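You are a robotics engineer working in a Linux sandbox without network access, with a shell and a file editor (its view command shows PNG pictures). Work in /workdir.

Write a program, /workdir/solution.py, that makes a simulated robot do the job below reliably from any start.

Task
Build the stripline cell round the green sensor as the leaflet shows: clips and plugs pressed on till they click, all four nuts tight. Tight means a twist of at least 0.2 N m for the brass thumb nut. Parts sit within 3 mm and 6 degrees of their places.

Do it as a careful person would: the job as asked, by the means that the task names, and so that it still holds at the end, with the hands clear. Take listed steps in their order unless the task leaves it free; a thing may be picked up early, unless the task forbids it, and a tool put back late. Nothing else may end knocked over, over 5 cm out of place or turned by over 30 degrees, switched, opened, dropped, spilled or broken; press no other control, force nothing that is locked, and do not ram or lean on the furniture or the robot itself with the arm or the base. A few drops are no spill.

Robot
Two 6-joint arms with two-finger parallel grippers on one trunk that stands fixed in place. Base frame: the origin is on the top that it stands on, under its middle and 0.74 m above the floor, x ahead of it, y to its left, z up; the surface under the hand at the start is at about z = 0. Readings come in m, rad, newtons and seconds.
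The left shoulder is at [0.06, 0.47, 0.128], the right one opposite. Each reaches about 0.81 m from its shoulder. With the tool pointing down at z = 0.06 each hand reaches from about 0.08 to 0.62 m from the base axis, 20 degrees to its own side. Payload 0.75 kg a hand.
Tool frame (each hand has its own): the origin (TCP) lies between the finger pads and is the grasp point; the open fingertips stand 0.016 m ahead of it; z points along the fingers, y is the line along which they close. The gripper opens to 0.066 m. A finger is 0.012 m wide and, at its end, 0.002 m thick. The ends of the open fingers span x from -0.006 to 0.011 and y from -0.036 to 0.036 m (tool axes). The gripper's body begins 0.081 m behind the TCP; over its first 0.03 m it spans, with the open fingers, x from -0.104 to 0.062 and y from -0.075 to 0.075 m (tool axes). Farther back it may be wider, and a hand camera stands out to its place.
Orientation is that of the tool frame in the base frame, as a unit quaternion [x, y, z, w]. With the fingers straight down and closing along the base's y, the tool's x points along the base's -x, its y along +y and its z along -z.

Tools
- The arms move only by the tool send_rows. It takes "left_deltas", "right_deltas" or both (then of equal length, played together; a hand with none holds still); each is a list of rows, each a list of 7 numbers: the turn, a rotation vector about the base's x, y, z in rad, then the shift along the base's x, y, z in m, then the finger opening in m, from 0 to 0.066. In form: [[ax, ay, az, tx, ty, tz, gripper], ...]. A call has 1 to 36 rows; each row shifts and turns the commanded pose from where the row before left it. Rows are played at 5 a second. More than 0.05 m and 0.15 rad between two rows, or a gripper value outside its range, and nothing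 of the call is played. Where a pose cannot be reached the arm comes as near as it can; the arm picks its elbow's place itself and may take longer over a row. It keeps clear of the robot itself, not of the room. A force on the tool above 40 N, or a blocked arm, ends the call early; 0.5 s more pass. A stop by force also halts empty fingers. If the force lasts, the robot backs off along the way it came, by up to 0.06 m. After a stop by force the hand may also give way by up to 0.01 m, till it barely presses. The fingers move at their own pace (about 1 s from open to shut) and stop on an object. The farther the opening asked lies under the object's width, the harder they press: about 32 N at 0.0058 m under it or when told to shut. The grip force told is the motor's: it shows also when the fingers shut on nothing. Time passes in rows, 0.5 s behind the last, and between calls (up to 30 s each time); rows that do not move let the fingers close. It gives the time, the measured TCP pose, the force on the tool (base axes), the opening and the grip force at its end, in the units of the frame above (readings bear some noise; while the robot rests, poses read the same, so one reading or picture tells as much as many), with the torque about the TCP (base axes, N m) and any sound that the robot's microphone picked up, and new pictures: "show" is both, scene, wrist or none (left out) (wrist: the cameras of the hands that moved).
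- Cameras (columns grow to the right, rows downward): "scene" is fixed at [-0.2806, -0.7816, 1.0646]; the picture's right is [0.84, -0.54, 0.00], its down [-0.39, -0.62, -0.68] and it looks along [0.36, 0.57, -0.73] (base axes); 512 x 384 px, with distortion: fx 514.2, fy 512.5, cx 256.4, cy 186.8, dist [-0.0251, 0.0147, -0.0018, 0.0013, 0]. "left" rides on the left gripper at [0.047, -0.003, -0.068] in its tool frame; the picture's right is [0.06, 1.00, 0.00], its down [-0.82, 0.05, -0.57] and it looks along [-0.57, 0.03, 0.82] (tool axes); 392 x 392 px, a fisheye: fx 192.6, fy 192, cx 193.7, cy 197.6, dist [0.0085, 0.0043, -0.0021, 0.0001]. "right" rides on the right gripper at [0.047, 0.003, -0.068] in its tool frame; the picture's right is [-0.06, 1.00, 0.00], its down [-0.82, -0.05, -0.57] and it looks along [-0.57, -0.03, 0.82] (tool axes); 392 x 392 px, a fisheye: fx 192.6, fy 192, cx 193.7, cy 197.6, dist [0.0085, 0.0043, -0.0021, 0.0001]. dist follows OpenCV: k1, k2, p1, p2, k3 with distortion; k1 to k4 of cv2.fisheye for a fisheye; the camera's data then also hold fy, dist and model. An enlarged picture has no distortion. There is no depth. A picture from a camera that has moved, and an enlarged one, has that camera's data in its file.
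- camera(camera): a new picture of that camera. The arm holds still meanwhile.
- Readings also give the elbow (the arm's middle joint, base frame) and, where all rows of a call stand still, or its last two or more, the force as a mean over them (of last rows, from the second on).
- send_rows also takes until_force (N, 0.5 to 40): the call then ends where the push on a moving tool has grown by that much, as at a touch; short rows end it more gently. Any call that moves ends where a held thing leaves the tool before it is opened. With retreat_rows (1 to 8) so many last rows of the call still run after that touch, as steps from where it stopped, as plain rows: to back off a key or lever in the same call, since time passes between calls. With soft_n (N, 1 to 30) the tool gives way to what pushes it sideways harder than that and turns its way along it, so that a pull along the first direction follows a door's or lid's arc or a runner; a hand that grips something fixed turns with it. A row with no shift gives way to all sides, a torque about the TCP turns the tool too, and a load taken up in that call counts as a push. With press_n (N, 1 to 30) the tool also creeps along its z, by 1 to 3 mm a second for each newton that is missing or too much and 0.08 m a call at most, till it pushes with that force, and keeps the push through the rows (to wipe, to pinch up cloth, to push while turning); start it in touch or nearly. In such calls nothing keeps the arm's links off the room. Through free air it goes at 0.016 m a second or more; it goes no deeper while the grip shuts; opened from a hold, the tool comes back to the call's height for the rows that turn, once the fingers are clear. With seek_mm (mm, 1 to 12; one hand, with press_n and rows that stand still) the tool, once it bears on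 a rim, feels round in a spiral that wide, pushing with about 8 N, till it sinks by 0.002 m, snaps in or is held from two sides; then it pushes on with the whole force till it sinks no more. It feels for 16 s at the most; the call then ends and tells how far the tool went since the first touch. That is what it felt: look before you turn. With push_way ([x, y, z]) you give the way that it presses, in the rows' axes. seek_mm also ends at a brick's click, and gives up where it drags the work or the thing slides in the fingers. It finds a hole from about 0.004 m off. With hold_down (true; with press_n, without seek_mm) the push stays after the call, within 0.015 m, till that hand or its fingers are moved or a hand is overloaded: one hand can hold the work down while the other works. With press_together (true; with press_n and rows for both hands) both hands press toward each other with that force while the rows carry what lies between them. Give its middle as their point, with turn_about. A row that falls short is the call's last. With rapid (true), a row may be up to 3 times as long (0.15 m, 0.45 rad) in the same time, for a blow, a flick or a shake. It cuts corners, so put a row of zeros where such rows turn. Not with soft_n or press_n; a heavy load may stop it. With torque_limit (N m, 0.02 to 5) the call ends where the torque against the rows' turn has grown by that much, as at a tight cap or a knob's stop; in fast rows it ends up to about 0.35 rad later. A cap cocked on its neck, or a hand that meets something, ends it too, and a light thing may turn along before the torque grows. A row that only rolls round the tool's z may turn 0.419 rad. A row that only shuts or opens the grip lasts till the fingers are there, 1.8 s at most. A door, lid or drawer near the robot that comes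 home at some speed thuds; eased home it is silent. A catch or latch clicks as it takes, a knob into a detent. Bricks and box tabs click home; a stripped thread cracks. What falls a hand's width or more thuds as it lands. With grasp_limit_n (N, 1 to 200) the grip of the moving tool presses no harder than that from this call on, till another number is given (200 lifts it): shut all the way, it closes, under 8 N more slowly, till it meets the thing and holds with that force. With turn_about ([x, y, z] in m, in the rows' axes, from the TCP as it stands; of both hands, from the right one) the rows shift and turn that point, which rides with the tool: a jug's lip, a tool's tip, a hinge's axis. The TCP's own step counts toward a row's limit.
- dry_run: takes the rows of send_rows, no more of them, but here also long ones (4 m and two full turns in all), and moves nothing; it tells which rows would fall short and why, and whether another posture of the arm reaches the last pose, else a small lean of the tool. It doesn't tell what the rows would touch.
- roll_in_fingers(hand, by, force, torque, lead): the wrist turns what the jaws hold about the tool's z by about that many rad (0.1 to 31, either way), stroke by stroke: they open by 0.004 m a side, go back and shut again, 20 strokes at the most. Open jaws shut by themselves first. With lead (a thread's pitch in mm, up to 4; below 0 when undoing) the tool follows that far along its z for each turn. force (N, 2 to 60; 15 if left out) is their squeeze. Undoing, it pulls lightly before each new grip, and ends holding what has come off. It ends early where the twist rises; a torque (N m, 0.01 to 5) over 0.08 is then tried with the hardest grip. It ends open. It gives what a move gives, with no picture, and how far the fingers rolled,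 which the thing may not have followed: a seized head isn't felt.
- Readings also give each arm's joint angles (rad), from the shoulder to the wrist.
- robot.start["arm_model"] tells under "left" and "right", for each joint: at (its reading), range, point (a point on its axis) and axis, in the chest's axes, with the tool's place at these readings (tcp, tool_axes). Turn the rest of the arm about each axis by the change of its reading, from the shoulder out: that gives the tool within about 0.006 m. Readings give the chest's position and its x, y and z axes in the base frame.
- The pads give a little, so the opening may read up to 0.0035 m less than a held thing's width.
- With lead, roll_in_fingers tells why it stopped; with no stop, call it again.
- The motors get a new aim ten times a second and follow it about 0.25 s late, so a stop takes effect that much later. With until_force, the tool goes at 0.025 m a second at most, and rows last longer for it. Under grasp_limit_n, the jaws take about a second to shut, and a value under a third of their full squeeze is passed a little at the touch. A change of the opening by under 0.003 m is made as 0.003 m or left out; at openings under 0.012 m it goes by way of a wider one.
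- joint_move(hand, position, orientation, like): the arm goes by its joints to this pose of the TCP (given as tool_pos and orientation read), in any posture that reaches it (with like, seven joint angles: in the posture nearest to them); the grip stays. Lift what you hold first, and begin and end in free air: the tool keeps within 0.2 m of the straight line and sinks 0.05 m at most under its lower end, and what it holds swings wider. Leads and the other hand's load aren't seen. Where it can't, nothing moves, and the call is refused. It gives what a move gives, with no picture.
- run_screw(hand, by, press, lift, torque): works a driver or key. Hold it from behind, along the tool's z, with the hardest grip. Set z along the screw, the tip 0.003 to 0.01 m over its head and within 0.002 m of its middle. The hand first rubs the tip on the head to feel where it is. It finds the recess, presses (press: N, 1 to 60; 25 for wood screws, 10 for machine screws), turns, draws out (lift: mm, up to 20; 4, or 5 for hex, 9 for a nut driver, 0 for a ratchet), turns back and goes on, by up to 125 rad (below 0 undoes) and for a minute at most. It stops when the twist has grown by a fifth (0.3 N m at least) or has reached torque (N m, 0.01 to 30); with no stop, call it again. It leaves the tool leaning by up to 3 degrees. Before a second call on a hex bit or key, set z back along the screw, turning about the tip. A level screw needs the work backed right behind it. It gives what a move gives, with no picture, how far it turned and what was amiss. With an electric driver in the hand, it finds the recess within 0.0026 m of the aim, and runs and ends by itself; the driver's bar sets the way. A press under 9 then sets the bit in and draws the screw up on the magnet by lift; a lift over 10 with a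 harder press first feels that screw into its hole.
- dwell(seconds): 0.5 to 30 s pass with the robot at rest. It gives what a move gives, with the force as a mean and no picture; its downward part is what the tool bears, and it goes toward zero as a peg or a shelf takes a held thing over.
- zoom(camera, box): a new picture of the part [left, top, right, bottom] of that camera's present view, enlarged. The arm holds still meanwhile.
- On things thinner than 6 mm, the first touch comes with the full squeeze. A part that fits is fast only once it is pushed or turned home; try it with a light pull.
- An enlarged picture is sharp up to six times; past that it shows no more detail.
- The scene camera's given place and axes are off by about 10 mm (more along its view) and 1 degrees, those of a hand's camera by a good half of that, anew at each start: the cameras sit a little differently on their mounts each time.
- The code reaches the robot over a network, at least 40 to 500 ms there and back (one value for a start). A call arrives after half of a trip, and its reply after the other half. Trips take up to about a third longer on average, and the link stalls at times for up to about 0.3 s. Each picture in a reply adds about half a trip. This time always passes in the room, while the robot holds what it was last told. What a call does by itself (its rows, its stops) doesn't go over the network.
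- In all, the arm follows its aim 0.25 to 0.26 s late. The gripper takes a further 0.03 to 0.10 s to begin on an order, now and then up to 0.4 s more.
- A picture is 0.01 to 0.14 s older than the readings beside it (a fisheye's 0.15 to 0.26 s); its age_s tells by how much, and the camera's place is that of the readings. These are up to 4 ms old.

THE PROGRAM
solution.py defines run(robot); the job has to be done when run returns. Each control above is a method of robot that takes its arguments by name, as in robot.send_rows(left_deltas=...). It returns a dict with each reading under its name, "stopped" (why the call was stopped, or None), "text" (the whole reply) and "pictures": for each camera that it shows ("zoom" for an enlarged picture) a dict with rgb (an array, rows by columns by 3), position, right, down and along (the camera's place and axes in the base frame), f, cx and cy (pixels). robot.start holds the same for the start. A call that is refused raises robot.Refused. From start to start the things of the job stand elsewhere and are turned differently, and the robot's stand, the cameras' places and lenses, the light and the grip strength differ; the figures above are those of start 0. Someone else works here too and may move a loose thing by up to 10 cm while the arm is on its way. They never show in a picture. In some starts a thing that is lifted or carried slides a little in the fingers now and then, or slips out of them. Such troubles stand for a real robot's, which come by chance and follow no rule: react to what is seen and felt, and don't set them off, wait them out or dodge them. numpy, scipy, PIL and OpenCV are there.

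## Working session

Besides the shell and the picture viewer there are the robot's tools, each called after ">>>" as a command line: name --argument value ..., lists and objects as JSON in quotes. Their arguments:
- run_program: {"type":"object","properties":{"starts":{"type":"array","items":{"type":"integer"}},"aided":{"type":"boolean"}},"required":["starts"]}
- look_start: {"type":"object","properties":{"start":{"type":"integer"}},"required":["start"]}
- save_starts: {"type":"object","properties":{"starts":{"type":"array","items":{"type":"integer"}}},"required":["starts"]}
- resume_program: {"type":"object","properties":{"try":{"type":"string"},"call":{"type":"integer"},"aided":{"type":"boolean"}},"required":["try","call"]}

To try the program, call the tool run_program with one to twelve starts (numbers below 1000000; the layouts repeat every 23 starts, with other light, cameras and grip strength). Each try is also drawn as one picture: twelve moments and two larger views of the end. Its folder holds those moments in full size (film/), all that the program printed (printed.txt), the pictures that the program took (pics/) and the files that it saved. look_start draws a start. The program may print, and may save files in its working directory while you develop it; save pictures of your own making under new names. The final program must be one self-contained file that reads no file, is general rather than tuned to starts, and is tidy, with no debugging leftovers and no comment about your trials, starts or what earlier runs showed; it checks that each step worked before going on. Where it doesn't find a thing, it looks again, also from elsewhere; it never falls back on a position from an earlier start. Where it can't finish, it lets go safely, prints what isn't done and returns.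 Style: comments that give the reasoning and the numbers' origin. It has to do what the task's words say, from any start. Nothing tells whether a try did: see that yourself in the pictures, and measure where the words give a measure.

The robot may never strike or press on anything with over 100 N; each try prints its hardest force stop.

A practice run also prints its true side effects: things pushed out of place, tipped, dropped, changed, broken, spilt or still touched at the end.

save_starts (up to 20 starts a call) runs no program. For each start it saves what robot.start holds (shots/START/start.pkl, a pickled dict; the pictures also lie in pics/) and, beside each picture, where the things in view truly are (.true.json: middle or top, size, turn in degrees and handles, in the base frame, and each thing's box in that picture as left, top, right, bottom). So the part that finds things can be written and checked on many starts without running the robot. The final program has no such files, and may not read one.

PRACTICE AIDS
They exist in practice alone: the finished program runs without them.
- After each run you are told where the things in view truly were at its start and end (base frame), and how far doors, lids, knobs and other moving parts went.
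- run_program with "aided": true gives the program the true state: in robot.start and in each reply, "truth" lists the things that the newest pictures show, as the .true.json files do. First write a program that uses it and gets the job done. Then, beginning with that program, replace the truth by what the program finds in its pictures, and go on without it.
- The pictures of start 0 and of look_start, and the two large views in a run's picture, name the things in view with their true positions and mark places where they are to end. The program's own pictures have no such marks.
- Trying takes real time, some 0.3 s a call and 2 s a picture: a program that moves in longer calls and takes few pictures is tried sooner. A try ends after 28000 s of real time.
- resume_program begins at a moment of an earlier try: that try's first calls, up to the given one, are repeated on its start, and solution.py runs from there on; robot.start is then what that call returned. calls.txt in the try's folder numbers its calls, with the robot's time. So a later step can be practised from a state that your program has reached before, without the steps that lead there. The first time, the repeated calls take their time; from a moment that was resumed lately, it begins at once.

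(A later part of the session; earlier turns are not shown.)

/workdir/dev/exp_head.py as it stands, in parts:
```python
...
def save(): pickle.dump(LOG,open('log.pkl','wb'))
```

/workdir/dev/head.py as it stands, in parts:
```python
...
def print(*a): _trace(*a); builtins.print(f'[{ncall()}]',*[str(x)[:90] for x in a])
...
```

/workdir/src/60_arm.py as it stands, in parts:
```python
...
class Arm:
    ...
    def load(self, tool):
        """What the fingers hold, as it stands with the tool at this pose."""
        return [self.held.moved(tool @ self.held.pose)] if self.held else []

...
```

>>> run_program --starts '[411,412,413,414,416,418,420,422,424,426,428,430]'

```text
start 411: the program ran to its end; ended at 1353 s after 940 calls; force stops 0; side effects: none; picture: runs/075_start411/film.png
truly, at the start (base frame, m): pillar middle [0.363, 0.241, 0.044], turned 176.0 degrees; pillar middle [0.359, 0.189, 0.044], turned 176.0 degrees; pillar middle [0.311, 0.245, 0.044], turned 176.0 degrees; pillar middle [0.307, 0.193, 0.044], turned 176.0 degrees; white insulator middle [0.251, 0.332, 0.017], turned -26.0 degrees; white insulator middle [0.407, 0.079, 0.017], turned 126.0 degrees; green sensor middle [0.494, -0.349, 0.009], turned 159.0 degrees; copper strip middle [0.489, 0.137, 0.013], turned -106.0 degrees; cell roof middle [0.487, -0.122, 0.026], turned -82.0 degrees; brass thumb nut middle [0.517, -0.288, 0.009], turned 176.0 degrees; brass thumb nut middle [0.239, -0.389, 0.009], turned 64.0 degrees; brass thumb nut middle [0.311, -0.384, 0.009], turned 72.0 degrees; brass thumb nut middle [0.063, -0.18, 0.009], turned 71.0 degrees; contact clip middle [0.059, 0.107, 0.008], turned -133.0 degrees; contact clip middle [0.451,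 0.328, 0.008], turned 8.0 degrees; blue attenuator middle [0.426, -0.264, 0.009], turned -8.0 degrees
truly, at the end (base frame, m): pillar middle [0.226, 0.028, 0.048], turned 180.0 degrees; pillar middle [0.338, 0.03, 0.048], turned 146.0 degrees; pillar middle [0.34, -0.074, 0.048], turned 115.0 degrees; pillar middle [0.228, -0.075, 0.048], turned 115.0 degrees; white insulator middle [0.284, -0.113, 0.029], turned 125.0 degrees; white insulator middle [0.282, 0.067, 0.029], turned 96.0 degrees; copper strip middle [0.282, -0.022, 0.047], turned -89.0 degrees; cell roof middle [0.282, -0.023, 0.097], turned -89.0 degrees; brass thumb nut middle [0.339, -0.074, 0.095], turned 169.0 degrees; brass thumb nut middle [0.338, 0.03, 0.095], turned -156.0 degrees; brass thumb nut middle [0.226, 0.028, 0.095], turned 46.0 degrees; brass thumb nut middle [0.227, -0.076, 0.095], turned 73.0 degrees; contact clip middle [0.284, -0.113, 0.056], turned -131.0 degrees; contact clip middle [0.281, 0.067, 0.056], turned 8.0 degrees; blue attenuator middle [0.281, 0.117, 0.04], turned 22.0 degrees; red load middle [0.284, -0.162, 0.035], turned -101.0 degrees
Trouble: the sensor is no longer where it was
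Trouble: the left arm stopped: stopped in row 5 (left hand): the held thing left the tool; the commanded pose is now the measured one
The cell is built.

start 412: the program ran to its end; ended at 1393 s after 934 calls; force stops 0; side effects: none; picture: runs/075_start412/film.png
truly, at the start (base frame, m): pillar middle [0.378, 0.256, 0.044], turned 180.0 degrees; pillar middle [0.378, 0.204, 0.044], turned 180.0 degrees; pillar middle [0.326, 0.256, 0.044], turned 180.0 degrees; pillar middle [0.326, 0.204, 0.044], turned 180.0 degrees; white insulator middle [0.244, 0.243, 0.025], turned 170.0 degrees; white insulator middle [0.133, 0.229, 0.017], turned 145.0 degrees; green sensor middle [0.516, -0.283, 0.009], turned -175.0 degrees; copper strip middle [0.442, 0.162, 0.013], turned -90.0 degrees; cell roof middle [0.479, -0.027, 0.024], turned 81.0 degrees; brass thumb nut middle [0.1, -0.078, 0.009], turned -97.0 degrees; brass thumb nut middle [0.148, -0.173, 0.009], turned 55.0 degrees; brass thumb nut middle [0.041, -0.191, 0.009], turned 143.0 degrees; brass thumb nut middle [0.193, -0.298, 0.012], turned 88.0 degrees; contact clip middle [0.147, 0.011, 0.008], turned 9.0 degrees; contact clip middle [0.099, 0.043, 0.008], turned 164.0 degrees; blue attenuator middle [0.381, -0.361, 0.009], turned 46.0 degrees
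truly, at the end (base frame, m): pillar middle [0.228, 0.031, 0.048], turned 165.0 degrees; pillar middle [0.34, -0.073, 0.048], turned 115.0 degrees; pillar middle [0.228, -0.072, 0.048], turned 111.0 degrees; white insulator middle [0.284, 0.069, 0.029], turned -173.0 degrees; white insulator middle [0.284, -0.111, 0.029], turned -11.0 degrees; copper strip middle [0.284, -0.022, 0.047], turned -90.0 degrees; cell roof middle [0.283, -0.022, 0.097], turned 90.0 degrees; brass thumb nut middle [0.228, -0.073, 0.095], turned -121.0 degrees; brass thumb nut middle [0.34, -0.073, 0.095], turned 74.0 degrees; brass thumb nut middle [0.228, 0.031, 0.095], turned 164.0 degrees; brass thumb nut middle [0.34, 0.031, 0.095], turned -177.0 degrees; contact clip middle [0.284, 0.069, 0.056], turned 40.0 degrees; contact clip middle [0.284, -0.111, 0.056], turned 151.0 degrees; blue attenuator middle [0.284, 0.119, 0.04], turned 2.0 degrees; red load middle [0.283, -0.161, 0.035], turned -51.0 degrees; coaxial plug holder middle [0.35, -0.27, 0.007], turned -90.0 degrees
The cell is built.

start 413: the program ran to its end; ended at 1756 s after 1105 calls; force stops 1, the hardest at 42 N; side effects: none; picture: runs/075_start413/film.png
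truly, at the start (base frame, m): pillar middle [0.378, 0.256, 0.044], turned 180.0 degrees; pillar middle [0.378, 0.204, 0.044], turned 180.0 degrees; pillar middle [0.326, 0.256, 0.044], turned 180.0 degrees; pillar middle [0.326, 0.204, 0.044], turned 180.0 degrees; white insulator middle [0.166, 0.179, 0.017], turned -98.0 degrees; white insulator middle [0.133, 0.228, 0.017], turned 155.0 degrees; green sensor middle [0.502, -0.326, 0.009], turned 18.0 degrees; copper strip middle [0.445, 0.125, 0.013], turned -87.0 degrees; cell roof middle [0.486, 0.015, 0.027], turned -88.0 degrees; brass thumb nut middle [0.464, -0.256, 0.009], turned -176.0 degrees; brass thumb nut middle [0.465, -0.164, 0.013], turned 49.0 degrees; brass thumb nut middle [0.405, -0.187, 0.009], turned 44.0 degrees; brass thumb nut middle [0.331, -0.362, 0.009], turned -125.0 degrees; contact clip middle [0.275, 0.167, 0.008], turned 176.0 degrees; contact clip middle [0.529, 0.223, 0.008], turned 160.0 degrees; blue attenuator middle [0.285, -0.422, 0.009], turned 84.0 degrees
truly, at the end (base frame, m): pillar middle [0.222, 0.028, 0.048], turned 167.0 degrees; pillar middle [0.334, 0.031, 0.048], turned -164.0 degrees; pillar middle [0.337, -0.073, 0.048], turned 116.0 degrees; pillar middle [0.225, -0.077, 0.048], turned 113.0 degrees; white insulator middle [0.277, 0.067, 0.029], turned -81.0 degrees; white insulator middle [0.282, -0.112, 0.029], turned 51.0 degrees; copper strip middle [0.28, -0.023, 0.047], turned -88.0 degrees; cell roof middle [0.28, -0.023, 0.097], turned -89.0 degrees; brass thumb nut middle [0.222, 0.028, 0.095], turned -180.0 degrees; brass thumb nut middle [0.225, -0.076, 0.095], turned 41.0 degrees; brass thumb nut middle [0.337, -0.073, 0.095], turned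 50.0 degrees; brass thumb nut middle [0.334, 0.031, 0.095], turned -57.0 degrees; contact clip middle [0.282, -0.113, 0.056], turned 108.0 degrees; contact clip middle [0.277, 0.067, 0.056], turned 162.0 degrees; blue attenuator middle [0.276, 0.117, 0.04], turned 120.0 degrees; red load middle [0.284, -0.164, 0.035], turned -100.0 degrees
Trouble: the right arm stopped: stopped in row 8 (right hand): the force on the tool passed its limit at 42 N (the readings are from after the stop); the commanded pose is now the measured one
Trouble: the roof is no longer where it was
Trouble: the right arm stopped: stopped in row 5 (right hand): the held thing left the tool; the commanded pose is now the measured one
Trouble: the nut is not on its seat
The cell is built.

start 414: the program ran to its end; ended at 1511 s after 1001 calls; force stops 0; side effects: none; picture: runs/075_start414/film.png
truly, at the start (base frame, m): pillar middle [0.289, 0.239, 0.044], turned 175.0 degrees; pillar middle [0.285, 0.188, 0.044], turned 175.0 degrees; pillar middle [0.237, 0.244, 0.044], turned 175.0 degrees; pillar middle [0.233, 0.192, 0.044], turned 175.0 degrees; white insulator middle [0.039, 0.205, 0.017], turned 103.0 degrees; white insulator middle [0.308, 0.131, 0.017], turned -150.0 degrees; green sensor middle [0.3, -0.399, 0.009], turned 24.0 degrees; copper strip middle [0.377, 0.123, 0.013], turned -83.0 degrees; cell roof middle [0.4, -0.018, 0.026], turned -84.0 degrees; brass thumb nut middle [0.055, -0.185, 0.009], turned -105.0 degrees; brass thumb nut middle [-0.076, -0.226, 0.009], turned -40.0 degrees; brass thumb nut middle [0.023, -0.124, 0.009], turned 72.0 degrees; brass thumb nut middle [0.334, -0.255, 0.009], turned -67.0 degrees; contact clip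 middle [0.343, 0.274, 0.008], turned 41.0 degrees; contact clip middle [0.301, 0.316, 0.008], turned 143.0 degrees; blue attenuator middle [0.419, -0.245, 0.009], turned -146.0 degrees
truly, at the end (base frame, m): pillar middle [0.128, -0.075, 0.048], turned 99.0 degrees; pillar middle [0.24, 0.029, 0.048], turned -180.0 degrees; pillar middle [0.24, -0.076, 0.048], turned 80.0 degrees; pillar middle [0.129, 0.029, 0.048], turned -175.0 degrees; white insulator middle [0.184, -0.114, 0.029], turned -33.0 degrees; white insulator middle [0.185, 0.066, 0.029], turned -166.0 degrees; copper strip middle [0.184, -0.023, 0.047], turned -90.0 degrees; cell roof middle [0.185, -0.023, 0.097], turned -90.0 degrees; brass thumb nut middle [0.128, 0.029, 0.095], turned -173.0 degrees; brass thumb nut middle [0.24, 0.029, 0.095], turned -133.0 degrees; brass thumb nut middle [0.128, -0.075, 0.095], turned 47.0 degrees; brass thumb nut middle [0.24, -0.075, 0.095], turned -94.0 degrees; contact clip middle [0.184, -0.113, 0.056], turned 71.0 degrees; contact clip middle [0.184, 0.067, 0.056], turned 125.0 degrees; blue attenuator middle [0.186, 0.116, 0.04], turned 178.0 degrees; red load middle [0.184, -0.164, 0.035], turned -39.0 degrees
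Trouble: the nut lay where it couldn't be taken
The cell is built.

start 416: the program ran to its end; ended at 1631 s after 927 calls; force stops 0; side effects: none; picture: runs/075_start416/film.png
truly, at the start (base frame, m): pillar middle [0.383, 0.279, 0.044], turned -174.0 degrees; pillar middle [0.389, 0.228, 0.044], turned -174.0 degrees; pillar middle [0.332, 0.274, 0.044], turned -174.0 degrees; pillar middle [0.337, 0.222, 0.044], turned -174.0 degrees; white insulator middle [0.157, 0.169, 0.017], turned -71.0 degrees; white insulator middle [0.466, 0.285, 0.017], turned 24.0 degrees; green sensor middle [0.498, -0.322, 0.009], turned -76.0 degrees; copper strip middle [0.474, 0.108, 0.013], turned -87.0 degrees; cell roof middle [0.498, -0.117, 0.026], turned 91.0 degrees; brass thumb nut middle [0.427, -0.392, 0.009], turned 47.0 degrees; brass thumb nut middle [0.309, -0.367, 0.009], turned 64.0 degrees; brass thumb nut middle [0.393, -0.185, 0.009], turned -63.0 degrees; brass thumb nut middle [0.178, -0.4, 0.009], turned 73.0 degrees; contact clip middle [0.402, 0.101, 0.008], turned 120.0 degrees; contact clip middle [0.401, 0.058, 0.008], turned -167.0 degrees; blue attenuator middle [0.156, -0.31, 0.009], turned -115.0 degrees
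truly, at the end (base frame, m): pillar middle [0.228, 0.031, 0.048], turned -174.0 degrees; pillar middle [0.34, 0.031, 0.048], turned -174.0 degrees; pillar middle [0.34, -0.072, 0.048], turned 115.0 degrees; pillar middle [0.229, -0.073, 0.048], turned 134.0 degrees; white insulator middle [0.284, -0.111, 0.029], turned 155.0 degrees; white insulator middle [0.284, 0.069, 0.029], turned 10.0 degrees; green sensor middle [0.284, -0.02, 0.021], turned -90.0 degrees; copper strip middle [0.283, -0.02, 0.047], turned -90.0 degrees; cell roof middle [0.285, -0.021, 0.097], turned 90.0 degrees; brass thumb nut middle [0.34, -0.073, 0.095], turned 25.0 degrees; brass thumb nut middle [0.228, -0.073, 0.095], turned 53.0 degrees; brass thumb nut middle [0.228, 0.031, 0.095], turned -70.0 degrees; brass thumb nut middle [0.34, 0.031, 0.095], turned -149.0 degrees; contact clip middle [0.284, 0.069, 0.056], turned 105.0 degrees; contact clip middle [0.284, -0.111, 0.056], turned -165.0 degrees; blue attenuator middle [0.284, 0.118, 0.04], turned 115.0 degrees
The cell is built.

start 418: the program ran to its end; ended at 1706 s after 917 calls; force stops 0; side effects: none; picture: runs/075_start418/film.png
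truly, at the start (base frame, m): pillar middle [0.378, 0.243, 0.044], turned -179.0 degrees; pillar middle [0.379, 0.191, 0.044], turned -179.0 degrees; pillar middle [0.326, 0.242, 0.044], turned -179.0 degrees; pillar middle [0.327, 0.19, 0.044], turned -179.0 degrees; white insulator middle [0.327, 0.328, 0.017], turned 120.0 degrees; white insulator middle [0.153, -0.036, 0.017], turned -74.0 degrees; green sensor middle [0.419, -0.269, 0.009], turned -41.0 degrees; copper strip middle [0.466, 0.117, 0.013], turned -97.0 degrees; cell roof middle [0.461, -0.109, 0.026], turned -93.0 degrees; brass thumb nut middle [0.315, -0.413, 0.009], turned 67.0 degrees; brass thumb nut middle [0.301, -0.324, 0.009], turned -109.0 degrees; brass thumb nut middle [0.473, -0.341, 0.009], turned -130.0 degrees; brass thumb nut middle [0.148, -0.23, 0.017], turned 23.0 degrees; contact clip middle [0.386, 0.312, 0.008], turned -125.0 degrees; contact clip middle [0.273, 0.32, 0.008], turned -67.0 degrees; blue attenuator middle [0.081, -0.026, 0.009], turned 69.0 degrees
truly, at the end (base frame, m): pillar middle [0.227, 0.031, 0.048], turned 167.0 degrees; pillar middle [0.228, -0.072, 0.048], turned 114.0 degrees; pillar middle [0.34, -0.071, 0.048], turned 117.0 degrees; pillar middle [0.339, 0.032, 0.048], turned -163.0 degrees; white insulator middle [0.283, 0.07, 0.029], turned 108.0 degrees; white insulator middle [0.284, -0.11, 0.029], turned -102.0 degrees; green sensor middle [0.284, -0.02, 0.021], turned -90.0 degrees; copper strip middle [0.284, -0.02, 0.047], turned -90.0 degrees; cell roof middle [0.284, -0.019, 0.097], turned -90.0 degrees; brass thumb nut middle [0.227, 0.032, 0.095], turned -178.0 degrees; brass thumb nut middle [0.228, -0.072, 0.095], turned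 -131.0 degrees; brass thumb nut middle [0.34, -0.072, 0.095], turned -135.0 degrees; brass thumb nut middle [0.339, 0.032, 0.095], turned -37.0 degrees; contact clip middle [0.283, 0.07, 0.056], turned 173.0 degrees; contact clip middle [0.284, -0.11, 0.056], turned -169.0 degrees; blue attenuator middle [0.282, 0.119, 0.04], turned 175.0 degrees
Trouble: a finger landed on the blue plug
Trouble: the blue plug is no longer where it was
The cell is built.

start 420: the program ran to its end; ended at 1566 s after 898 calls; force stops 0; side effects: none; picture: runs/075_start420/film.png
truly, at the start (base frame, m): pillar middle [0.379, 0.249, 0.044], turned -177.0 degrees; pillar middle [0.382, 0.198, 0.044], turned -177.0 degrees; pillar middle [0.327, 0.247, 0.044], turned -177.0 degrees; pillar middle [0.33, 0.195, 0.044], turned -177.0 degrees; white insulator middle [0.398, 0.34, 0.017], turned -78.0 degrees; white insulator middle [0.52, 0.018, 0.017], turned -165.0 degrees; green sensor middle [0.426, -0.249, 0.009], turned -101.0 degrees; copper strip middle [0.457, 0.115, 0.013], turned -90.0 degrees; cell roof middle [0.502, 0.156, 0.024], turned 88.0 degrees; brass thumb nut middle [0.496, -0.156, 0.009], turned 24.0 degrees; brass thumb nut middle [0.194, -0.379, 0.009], turned -22.0 degrees; brass thumb nut middle [0.492, -0.319, 0.009], turned 71.0 degrees; brass thumb nut middle [0.183, -0.268, 0.012], turned -103.0 degrees; contact clip middle [0.153, 0.285, 0.008], turned 3.0 degrees; contact clip middle [0.3, 0.307, 0.008], turned 179.0 degrees; blue attenuator middle [0.119, -0.037, 0.009], turned -159.0 degrees
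truly, at the end (base frame, m): pillar middle [0.227, -0.075, 0.048], turned 115.0 degrees; pillar middle [0.226, 0.029, 0.048], turned 132.0 degrees; pillar middle [0.339, -0.074, 0.048], turned -169.0 degrees; pillar middle [0.339, 0.03, 0.048], turned 131.0 degrees; white insulator middle [0.284, -0.113, 0.029], turned -121.0 degrees; copper strip middle [0.283, -0.023, 0.047], turned -89.0 degrees; cell roof middle [0.283, -0.022, 0.097], turned 90.0 degrees; brass thumb nut middle [0.227, 0.029, 0.095], turned 28.0 degrees; brass thumb nut middle [0.227, -0.075, 0.095], turned -77.0 degrees; brass thumb nut middle [0.339, -0.074, 0.095], turned 63.0 degrees; brass thumb nut middle [0.339, 0.03, 0.095], turned 152.0 degrees; contact clip middle [0.284, -0.113, 0.056], turned 167.0 degrees; contact clip middle [0.282, 0.067, 0.056], turned -179.0 degrees; blue attenuator middle [0.282, 0.117, 0.04], turned -167.0 degrees; red load middle [0.284, -0.163, 0.035], turned -42.0 degrees; coaxial plug holder middle [0.35, -0.27, 0.007], turned -90.0 degrees
The cell is built.

start 422: the program ran to its end; ended at 1944 s after 1095 calls; force stops 0; side effects: none; picture: runs/075_start422/film.png
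truly, at the start (base frame, m): pillar middle [0.383, 0.238, 0.044], turned 174.0 degrees; pillar middle [0.377, 0.187, 0.044], turned 174.0 degrees; pillar middle [0.331, 0.243, 0.044], turned 174.0 degrees; pillar middle [0.326, 0.192, 0.044], turned 174.0 degrees; white insulator middle [0.098, 0.157, 0.017], turned 26.0 degrees; white insulator middle [0.399, 0.339, 0.017], turned 48.0 degrees; green sensor middle [0.437, -0.401, 0.009], turned -58.0 degrees; copper strip middle [0.458, 0.163, 0.013], turned -94.0 degrees; cell roof middle [0.465, -0.115, 0.026], turned -90.0 degrees; brass thumb nut middle [0.428, -0.274, 0.009], turned 105.0 degrees; brass thumb nut middle [0.298, -0.375, 0.009], turned 145.0 degrees; brass thumb nut middle [0.515, -0.282, 0.009], turned -116.0 degrees; brass thumb nut middle [0.074, -0.154, 0.009], turned 77.0 degrees; contact clip middle [0.396, 0.058, 0.008], turned 153.0 degrees; contact clip middle [0.538, 0.022, 0.008], turned -67.0 degrees; blue attenuator middle [0.103, -0.086, 0.009], turned -166.0 degrees
truly, at the end (base frame, m): pillar middle [0.215, -0.079, 0.048], turned 104.0 degrees; pillar middle [0.21, 0.025, 0.048], turned 168.0 degrees; pillar middle [0.327, -0.073, 0.048], turned 117.0 degrees; pillar middle [0.322, 0.03, 0.048], turned -160.0 degrees; white insulator middle [0.273, -0.115, 0.029], turned -18.0 degrees; white insulator middle [0.264, 0.065, 0.029], turned 51.0 degrees; green sensor middle [0.269, -0.025, 0.021], turned -87.0 degrees; copper strip middle [0.269, -0.024, 0.047], turned -87.0 degrees; cell roof middle [0.268, -0.024, 0.097], turned -87.0 degrees; brass thumb nut middle [0.327, -0.074, 0.095], turned 96.0 degrees; brass thumb nut middle [0.322, 0.03, 0.095], turned -162.0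 degrees; brass thumb nut middle [0.215, -0.079, 0.095], turned -138.0 degrees; brass thumb nut middle [0.21, 0.025, 0.095], turned -20.0 degrees; contact clip middle [0.264, 0.065, 0.056], turned 127.0 degrees; contact clip middle [0.273, -0.114, 0.056], turned -91.0 degrees; blue attenuator middle [0.261, 0.114, 0.04], turned 87.0 degrees
The cell is built.

start 424: the program ran to its end; ended at 1383 s after 841 calls; force stops 0; side effects: none; picture: runs/075_start424/film.png
truly, at the start (base frame, m): pillar middle [0.372, 0.245, 0.044], turned 180.0 degrees; pillar middle [0.371, 0.193, 0.044], turned 180.0 degrees; pillar middle [0.32, 0.246, 0.044], turned 180.0 degrees; pillar middle [0.319, 0.194, 0.044], turned 180.0 degrees; white insulator middle [0.322, 0.301, 0.017], turned -173.0 degrees; white insulator middle [0.125, 0.279, 0.017], turned 83.0 degrees; green sensor middle [0.451, -0.209, 0.009], turned -75.0 degrees; copper strip middle [0.459, 0.159, 0.013], turned -88.0 degrees; cell roof middle [0.486, -0.042, 0.026], turned 82.0 degrees; brass thumb nut middle [0.468, -0.357, 0.009], turned 0.0 degrees; brass thumb nut middle [0.277, -0.296, 0.009], turned 74.0 degrees; brass thumb nut middle [0.129, -0.284, 0.009], turned 68.0 degrees; contact clip middle [0.394, 0.355, 0.008], turned 129.0 degrees; contact clip middle [0.145, 0.191, 0.008], turned -142.0 degrees; blue attenuator middle [0.518, -0.189, 0.009], turned 171.0 degrees; red load middle [0.278, -0.245, 0.009], turned 8.0 degrees
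truly, at the end (base frame, m): pillar middle [0.228, 0.033, 0.048], turned -178.0 degrees; pillar middle [0.34, -0.072, 0.048], turned 137.0 degrees; pillar middle [0.228, -0.072, 0.048], turned 135.0 degrees; white insulator middle [0.284, 0.07, 0.029], turned 170.0 degrees; white insulator middle [0.284, -0.11, 0.029], turned -82.0 degrees; green sensor middle [0.285, -0.02, 0.021], turned -90.0 degrees; copper strip middle [0.284, -0.019, 0.047], turned -90.0 degrees; cell roof middle [0.283, -0.02, 0.097], turned 90.0 degrees; brass thumb nut middle [0.34, -0.072, 0.095], turned 5.0 degrees; brass thumb nut middle [0.228, -0.072, 0.095], turned 146.0 degrees; brass thumb nut middle [0.228, 0.032, 0.095], turned 152.0 degrees; brass thumb nut middle [0.34, 0.032, 0.095], turned -96.0 degrees; contact clip middle [0.284, 0.07, 0.056], turned 129.0 degrees; contact clip middle [0.284, -0.11, 0.056], turned 127.0 degrees; blue attenuator middle [0.285, 0.12, 0.04], turned 38.0 degrees; red load middle [0.283, -0.16, 0.035], turned -71.0 degrees
The cell is built.

start 426: the program ran to its end; ended at 1603 s after 1020 calls; force stops 0; side effects: none; picture: runs/075_start426/film.png
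truly, at the start (base frame, m): pillar middle [0.378, 0.256, 0.044], turned 180.0 degrees; pillar middle [0.378, 0.204, 0.044], turned 180.0 degrees; pillar middle [0.326, 0.256, 0.044], turned 180.0 degrees; pillar middle [0.326, 0.204, 0.044], turned 180.0 degrees; white insulator middle [0.058, 0.156, 0.017], turned 131.0 degrees; white insulator middle [0.298, 0.383, 0.017], turned -82.0 degrees; green sensor middle [0.485, -0.264, 0.009], turned 169.0 degrees; copper strip middle [0.488, 0.121, 0.013], turned -93.0 degrees; cell roof middle [0.485, -0.105, 0.026], turned -89.0 degrees; brass thumb nut middle [0.339, -0.37, 0.009], turned 89.0 degrees; brass thumb nut middle [0.443, -0.393, 0.009], turned -161.0 degrees; brass thumb nut middle [0.407, -0.265, 0.009], turned -19.0 degrees; brass thumb nut middle [0.088, -0.172, 0.009], turned 138.0 degrees; contact clip middle [0.431, 0.298, 0.008], turned 150.0 degrees; contact clip middle [0.054, 0.278, 0.008], turned 112.0 degrees; blue attenuator middle [0.135, -0.076, 0.009], turned -16.0 degrees
truly, at the end (base frame, m): pillar middle [0.226, 0.031, 0.048], turned 164.0 degrees; pillar middle [0.338, 0.032, 0.048], turned -178.0 degrees; pillar middle [0.227, -0.074, 0.048], turned 125.0 degrees; pillar middle [0.339, -0.072, 0.048], turned -82.0 degrees; white insulator middle [0.284, -0.111, 0.029], turned -130.0 degrees; white insulator middle [0.282, 0.069, 0.029], turned -155.0 degrees; green sensor middle [0.282, -0.02, 0.021], turned -89.0 degrees; copper strip middle [0.282, -0.02, 0.047], turned -89.0 degrees; cell roof middle [0.282, -0.021, 0.097], turned -89.0 degrees; brass thumb nut middle [0.338, 0.032, 0.095], turned 113.0 degrees; brass thumb nut middle [0.227, -0.074, 0.095], turned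 -171.0 degrees; brass thumb nut middle [0.339, -0.072, 0.095], turned 17.0 degrees; brass thumb nut middle [0.226, 0.03, 0.095], turned 61.0 degrees; contact clip middle [0.284, -0.111, 0.056], turned -14.0 degrees; blue attenuator middle [0.281, 0.12, 0.04], turned 96.0 degrees; red load middle [0.284, -0.161, 0.035], turned -34.0 degrees
Trouble: the left arm stopped: stopped in row 6 (left hand): the held thing left the tool; the commanded pose is now the measured one
Trouble: the pillar is no longer where it was
Trouble: the pillar is no longer where it was
Trouble: the nut has left the fingers
The cell is built.

start 428: the program ran to its end; ended at 1370 s after 970 calls; force stops 0; side effects: none; picture: runs/075_start428/film.png
truly, at the start (base frame, m): pillar middle [0.333, 0.243, 0.044], turned -179.0 degrees; pillar middle [0.334, 0.191, 0.044], turned -179.0 degrees; pillar middle [0.281, 0.242, 0.044], turned -179.0 degrees; pillar middle [0.282, 0.19, 0.044], turned -179.0 degrees; white insulator middle [0.227, 0.32, 0.017], turned -43.0 degrees; white insulator middle [0.166, 0.116, 0.017], turned 111.0 degrees; green sensor middle [0.041, -0.122, 0.009], turned -94.0 degrees; copper strip middle [0.498, 0.124, 0.013], turned -96.0 degrees; cell roof middle [0.479, -0.139, 0.026], turned -99.0 degrees; brass thumb nut middle [0.162, -0.014, 0.009], turned -86.0 degrees; brass thumb nut middle [0.51, -0.35, 0.009], turned -60.0 degrees; brass thumb nut middle [0.396, -0.347, 0.009], turned 29.0 degrees; brass thumb nut middle [0.156, -0.373, 0.009], turned 80.0 degrees; contact clip middle [0.183, 0.204, 0.016], turned -104.0 degrees; contact clip middle [0.409, 0.271, 0.008], turned 53.0 degrees; blue attenuator middle [0.215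, -0.369, 0.009], turned -179.0 degrees
truly, at the end (base frame, m): pillar middle [0.225, -0.07, 0.048], turned 113.0 degrees; pillar middle [0.225, 0.035, 0.048], turned 158.0 degrees; pillar middle [0.337, -0.07, 0.048], turned 117.0 degrees; pillar middle [0.338, 0.034, 0.048], turned -157.0 degrees; white insulator middle [0.281, -0.108, 0.029], turned -36.0 degrees; white insulator middle [0.282, 0.072, 0.029], turned 82.0 degrees; green sensor middle [0.282, -0.018, 0.021], turned -90.0 degrees; copper strip middle [0.28, -0.018, 0.047], turned -90.0 degrees; cell roof middle [0.281, -0.018, 0.097], turned -91.0 degrees; brass thumb nut middle [0.225, 0.034, 0.095], turned -81.0 degrees; brass thumb nut middle [0.225, -0.07, 0.095], turned -57.0 degrees; brass thumb nut middle [0.337, -0.07, 0.095], turned 3.0 degrees; brass thumb nut middle [0.337, 0.034, 0.095], turned -47.0 degrees; contact clip middle [0.281, -0.108, 0.056], turned -178.0 degrees; contact clip middle [0.281, 0.072, 0.056], turned 52.0 degrees; blue attenuator middle [0.281, 0.122, 0.04], turned 27.0 degrees
Trouble: the insulator is no longer where it was
Trouble: the insulator sticks half way
The cell is built.

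start 430: the program ran to its end; ended at 1497 s after 1012 calls; force stops 0; side effects: none; picture: runs/075_start430/film.png
truly, at the start (base frame, m): pillar middle [0.262, 0.268, 0.044], turned 178.0 degrees; pillar middle [0.26, 0.216, 0.044], turned 178.0 degrees; pillar middle [0.211, 0.27, 0.044], turned 178.0 degrees; pillar middle [0.208, 0.218, 0.044], turned 178.0 degrees; white insulator middle [0.449, 0.218, 0.017], turned -21.0 degrees; white insulator middle [0.464, 0.165, 0.017], turned 108.0 degrees; green sensor middle [0.329, -0.37, 0.009], turned -133.0 degrees; copper strip middle [0.357, 0.115, 0.013], turned -90.0 degrees; cell roof middle [0.378, -0.023, 0.026], turned -111.0 degrees; brass thumb nut middle [0.433, -0.176, 0.009], turned -125.0 degrees; brass thumb nut middle [0.299, -0.261, 0.009], turned -105.0 degrees; brass thumb nut middle [0.425, -0.288, 0.009], turned -46.0 degrees; brass thumb nut middle [0.024, -0.207, 0.009], turned 123.0 degrees; contact clip middle [-0.098, 0.115, 0.008], turned 3.0 degrees; contact clip middle [0.07, 0.045, 0.008], turned 161.0 degrees; blue attenuator middle [0.367, -0.231, 0.009], turned 155.0 degrees
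truly, at the end (base frame, m): pillar middle [0.128, 0.03, 0.048], turned -178.0 degrees; pillar middle [0.24, 0.03, 0.048], turned -161.0 degrees; pillar middle [0.24, -0.073, 0.048], turned -118.0 degrees; pillar middle [0.128, -0.074, 0.048], turned -134.0 degrees; white insulator middle [0.184, 0.068, 0.029], turned -23.0 degrees; white insulator middle [0.185, -0.112, 0.029], turned 73.0 degrees; green sensor middle [0.185, -0.022, 0.021], turned -90.0 degrees; copper strip middle [0.184, -0.021, 0.047], turned 90.0 degrees; cell roof middle [0.185, -0.022, 0.097], turned -90.0 degrees; brass thumb nut middle [0.24, -0.074, 0.095], turned -140.0 degrees; brass thumb nut middle [0.128, -0.074, 0.095], turned -102.0 degrees; brass thumb nut middle [0.24, 0.03, 0.095], turned 17.0 degrees; brass thumb nut middle [0.128, 0.03, 0.095], turned 35.0 degrees; contact clip middle [0.184, 0.068, 0.056], turned 17.0 degrees; blue attenuator middle [0.183, 0.118, 0.04], turned 38.0 degrees; red load middle [0.185, -0.162, 0.035], turned -19.0 degrees
Trouble: the left arm stopped: stopped in row 6 (left hand): the held thing left the tool; the commanded pose is now the measured one
Trouble: the left arm can't get where it is sent
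The cell is built.
```

```bash
cd /workdir && cmp solution.py tmp/clean_075.py && cmp solution.py runs/075_start411/solution.py && echo same && python - <<'E'
from PIL import Image, ImageDraw
import glob
S=[411,412,413,414,416,418,420,422,424,426,428,430]
M=Image.new('RGB',(4*480,3*360))
for i,s in enumerate(S):
    im=Image.open(sorted(glob.glob(f'runs/075_start{s}/film/*.png'))[-1]).convert('RGB'); w,h=im.size
    im=im.crop((int(w*.2),int(h*.25),int(w*.8),int(h*.85))).resize((480,360),Image.LANCZOS)
    ImageDraw.Draw(im).text((5,5),str(s),fill='yellow'); M.paste(im,((i%4)*480,(i//4)*360))
M.save('tmp/m.png')
E
```

```text
same
```

View /workdir/tmp/m.png

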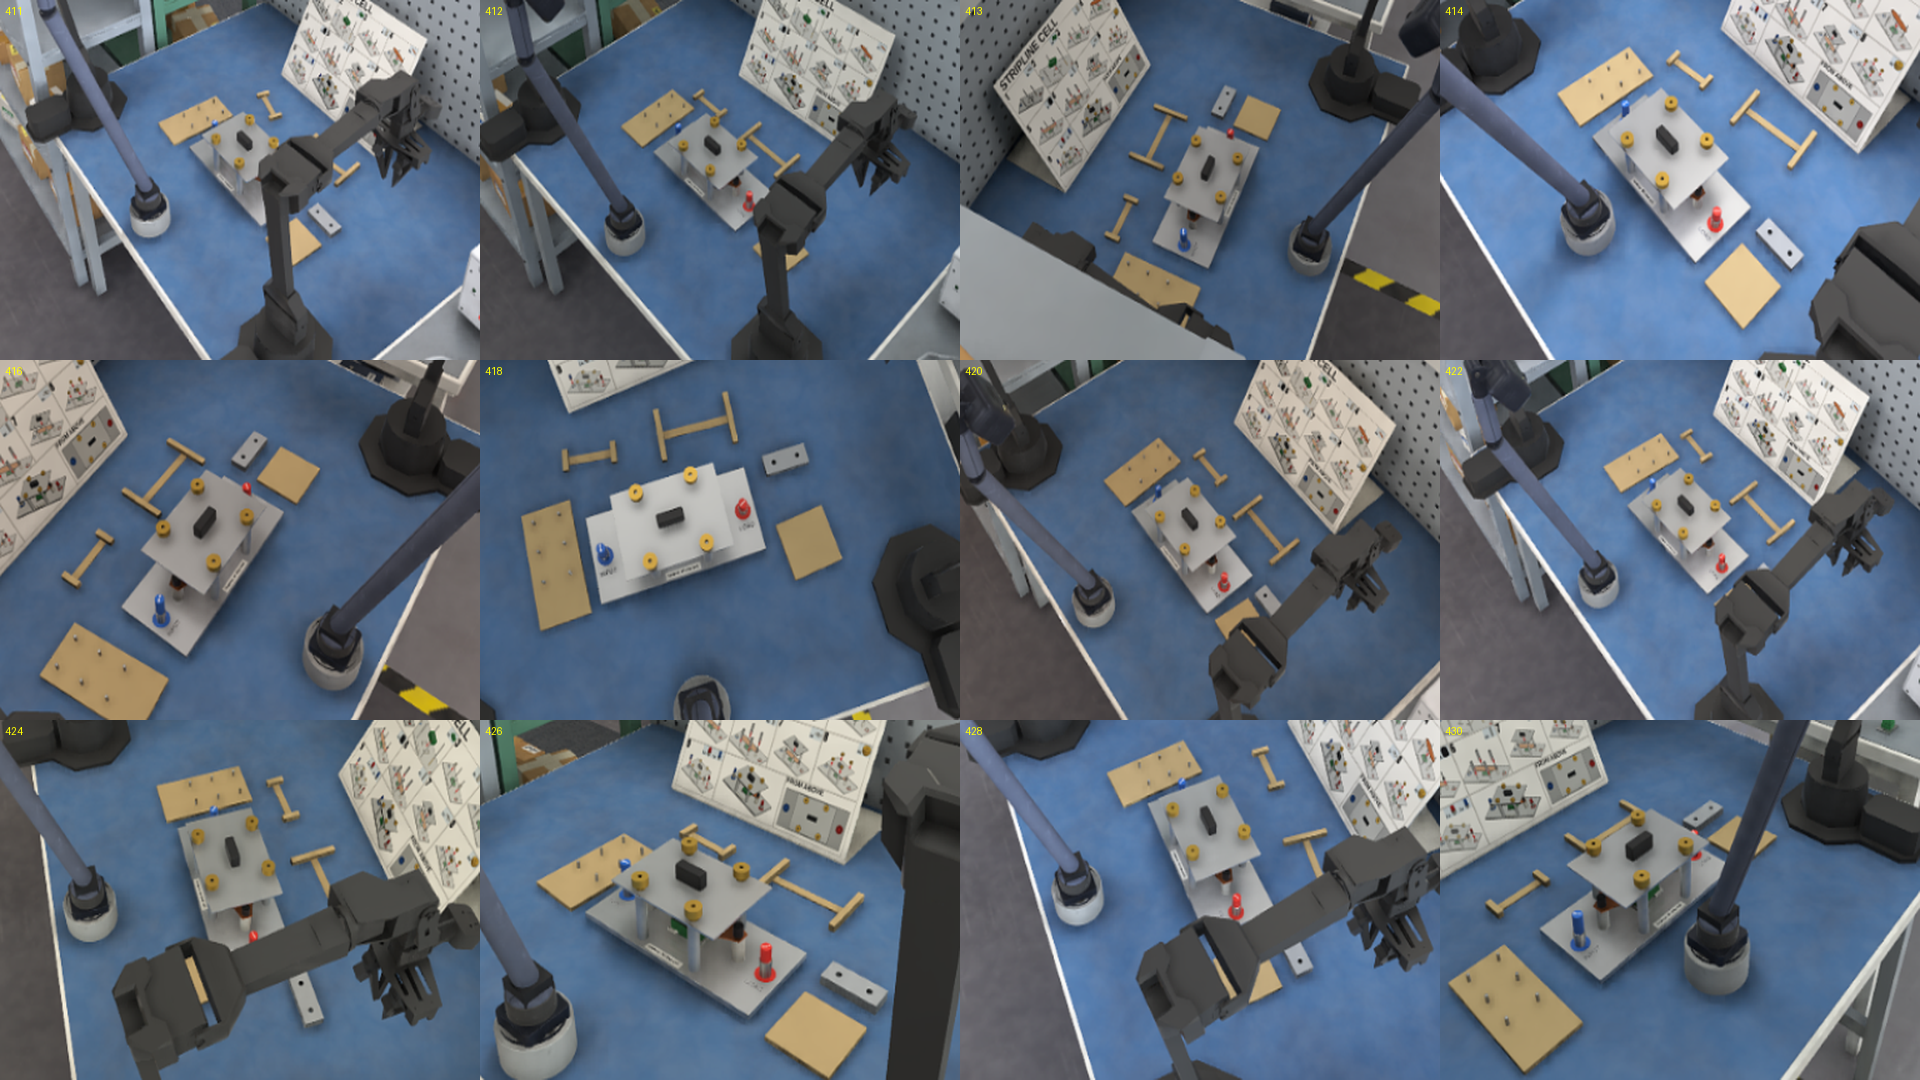

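```bash
cd /workdir && python - <<'E'
import json,glob
for s in (123,146):
    for f in sorted(glob.glob(f'shots/{s}/**/*.true.json',recursive=True))[:3]:
        d=json.load(open(f)); L=d if isinstance(d,list) else next(v for v in d.values() if isinstance(v,list))
        print(s,[(t.get('name'),t.get('middle')) for t in L if 'base' in str(t.get('name')) or 'sensor' in str(t.get('name'))])
E
grep -c "held thing left" runs/075_start*/printed.txt | tr '\n' ' '
```

```text
123 [('green sensor', None)]
123 [('green sensor', None)]
123 [('green sensor', None)]
146 [('green sensor', None)]
146 [('green sensor', None)]
146 [('green sensor', None)]
runs/075_start411/printed.txt:1 runs/075_start412/printed.txt:0 runs/075_start413/printed.txt:1 runs/075_start414/printed.txt:0 runs/075_start416/printed.txt:0 runs/075_start418/printed.txt:0 runs/075_start420/printed.txt:0 runs/075_start422/printed.txt:0 runs/075_start424/printed.txt:0 runs/075_start426/printed.txt:1 runs/075_start428/printed.txt:0 runs/075_start430/printed.txt:1 
```

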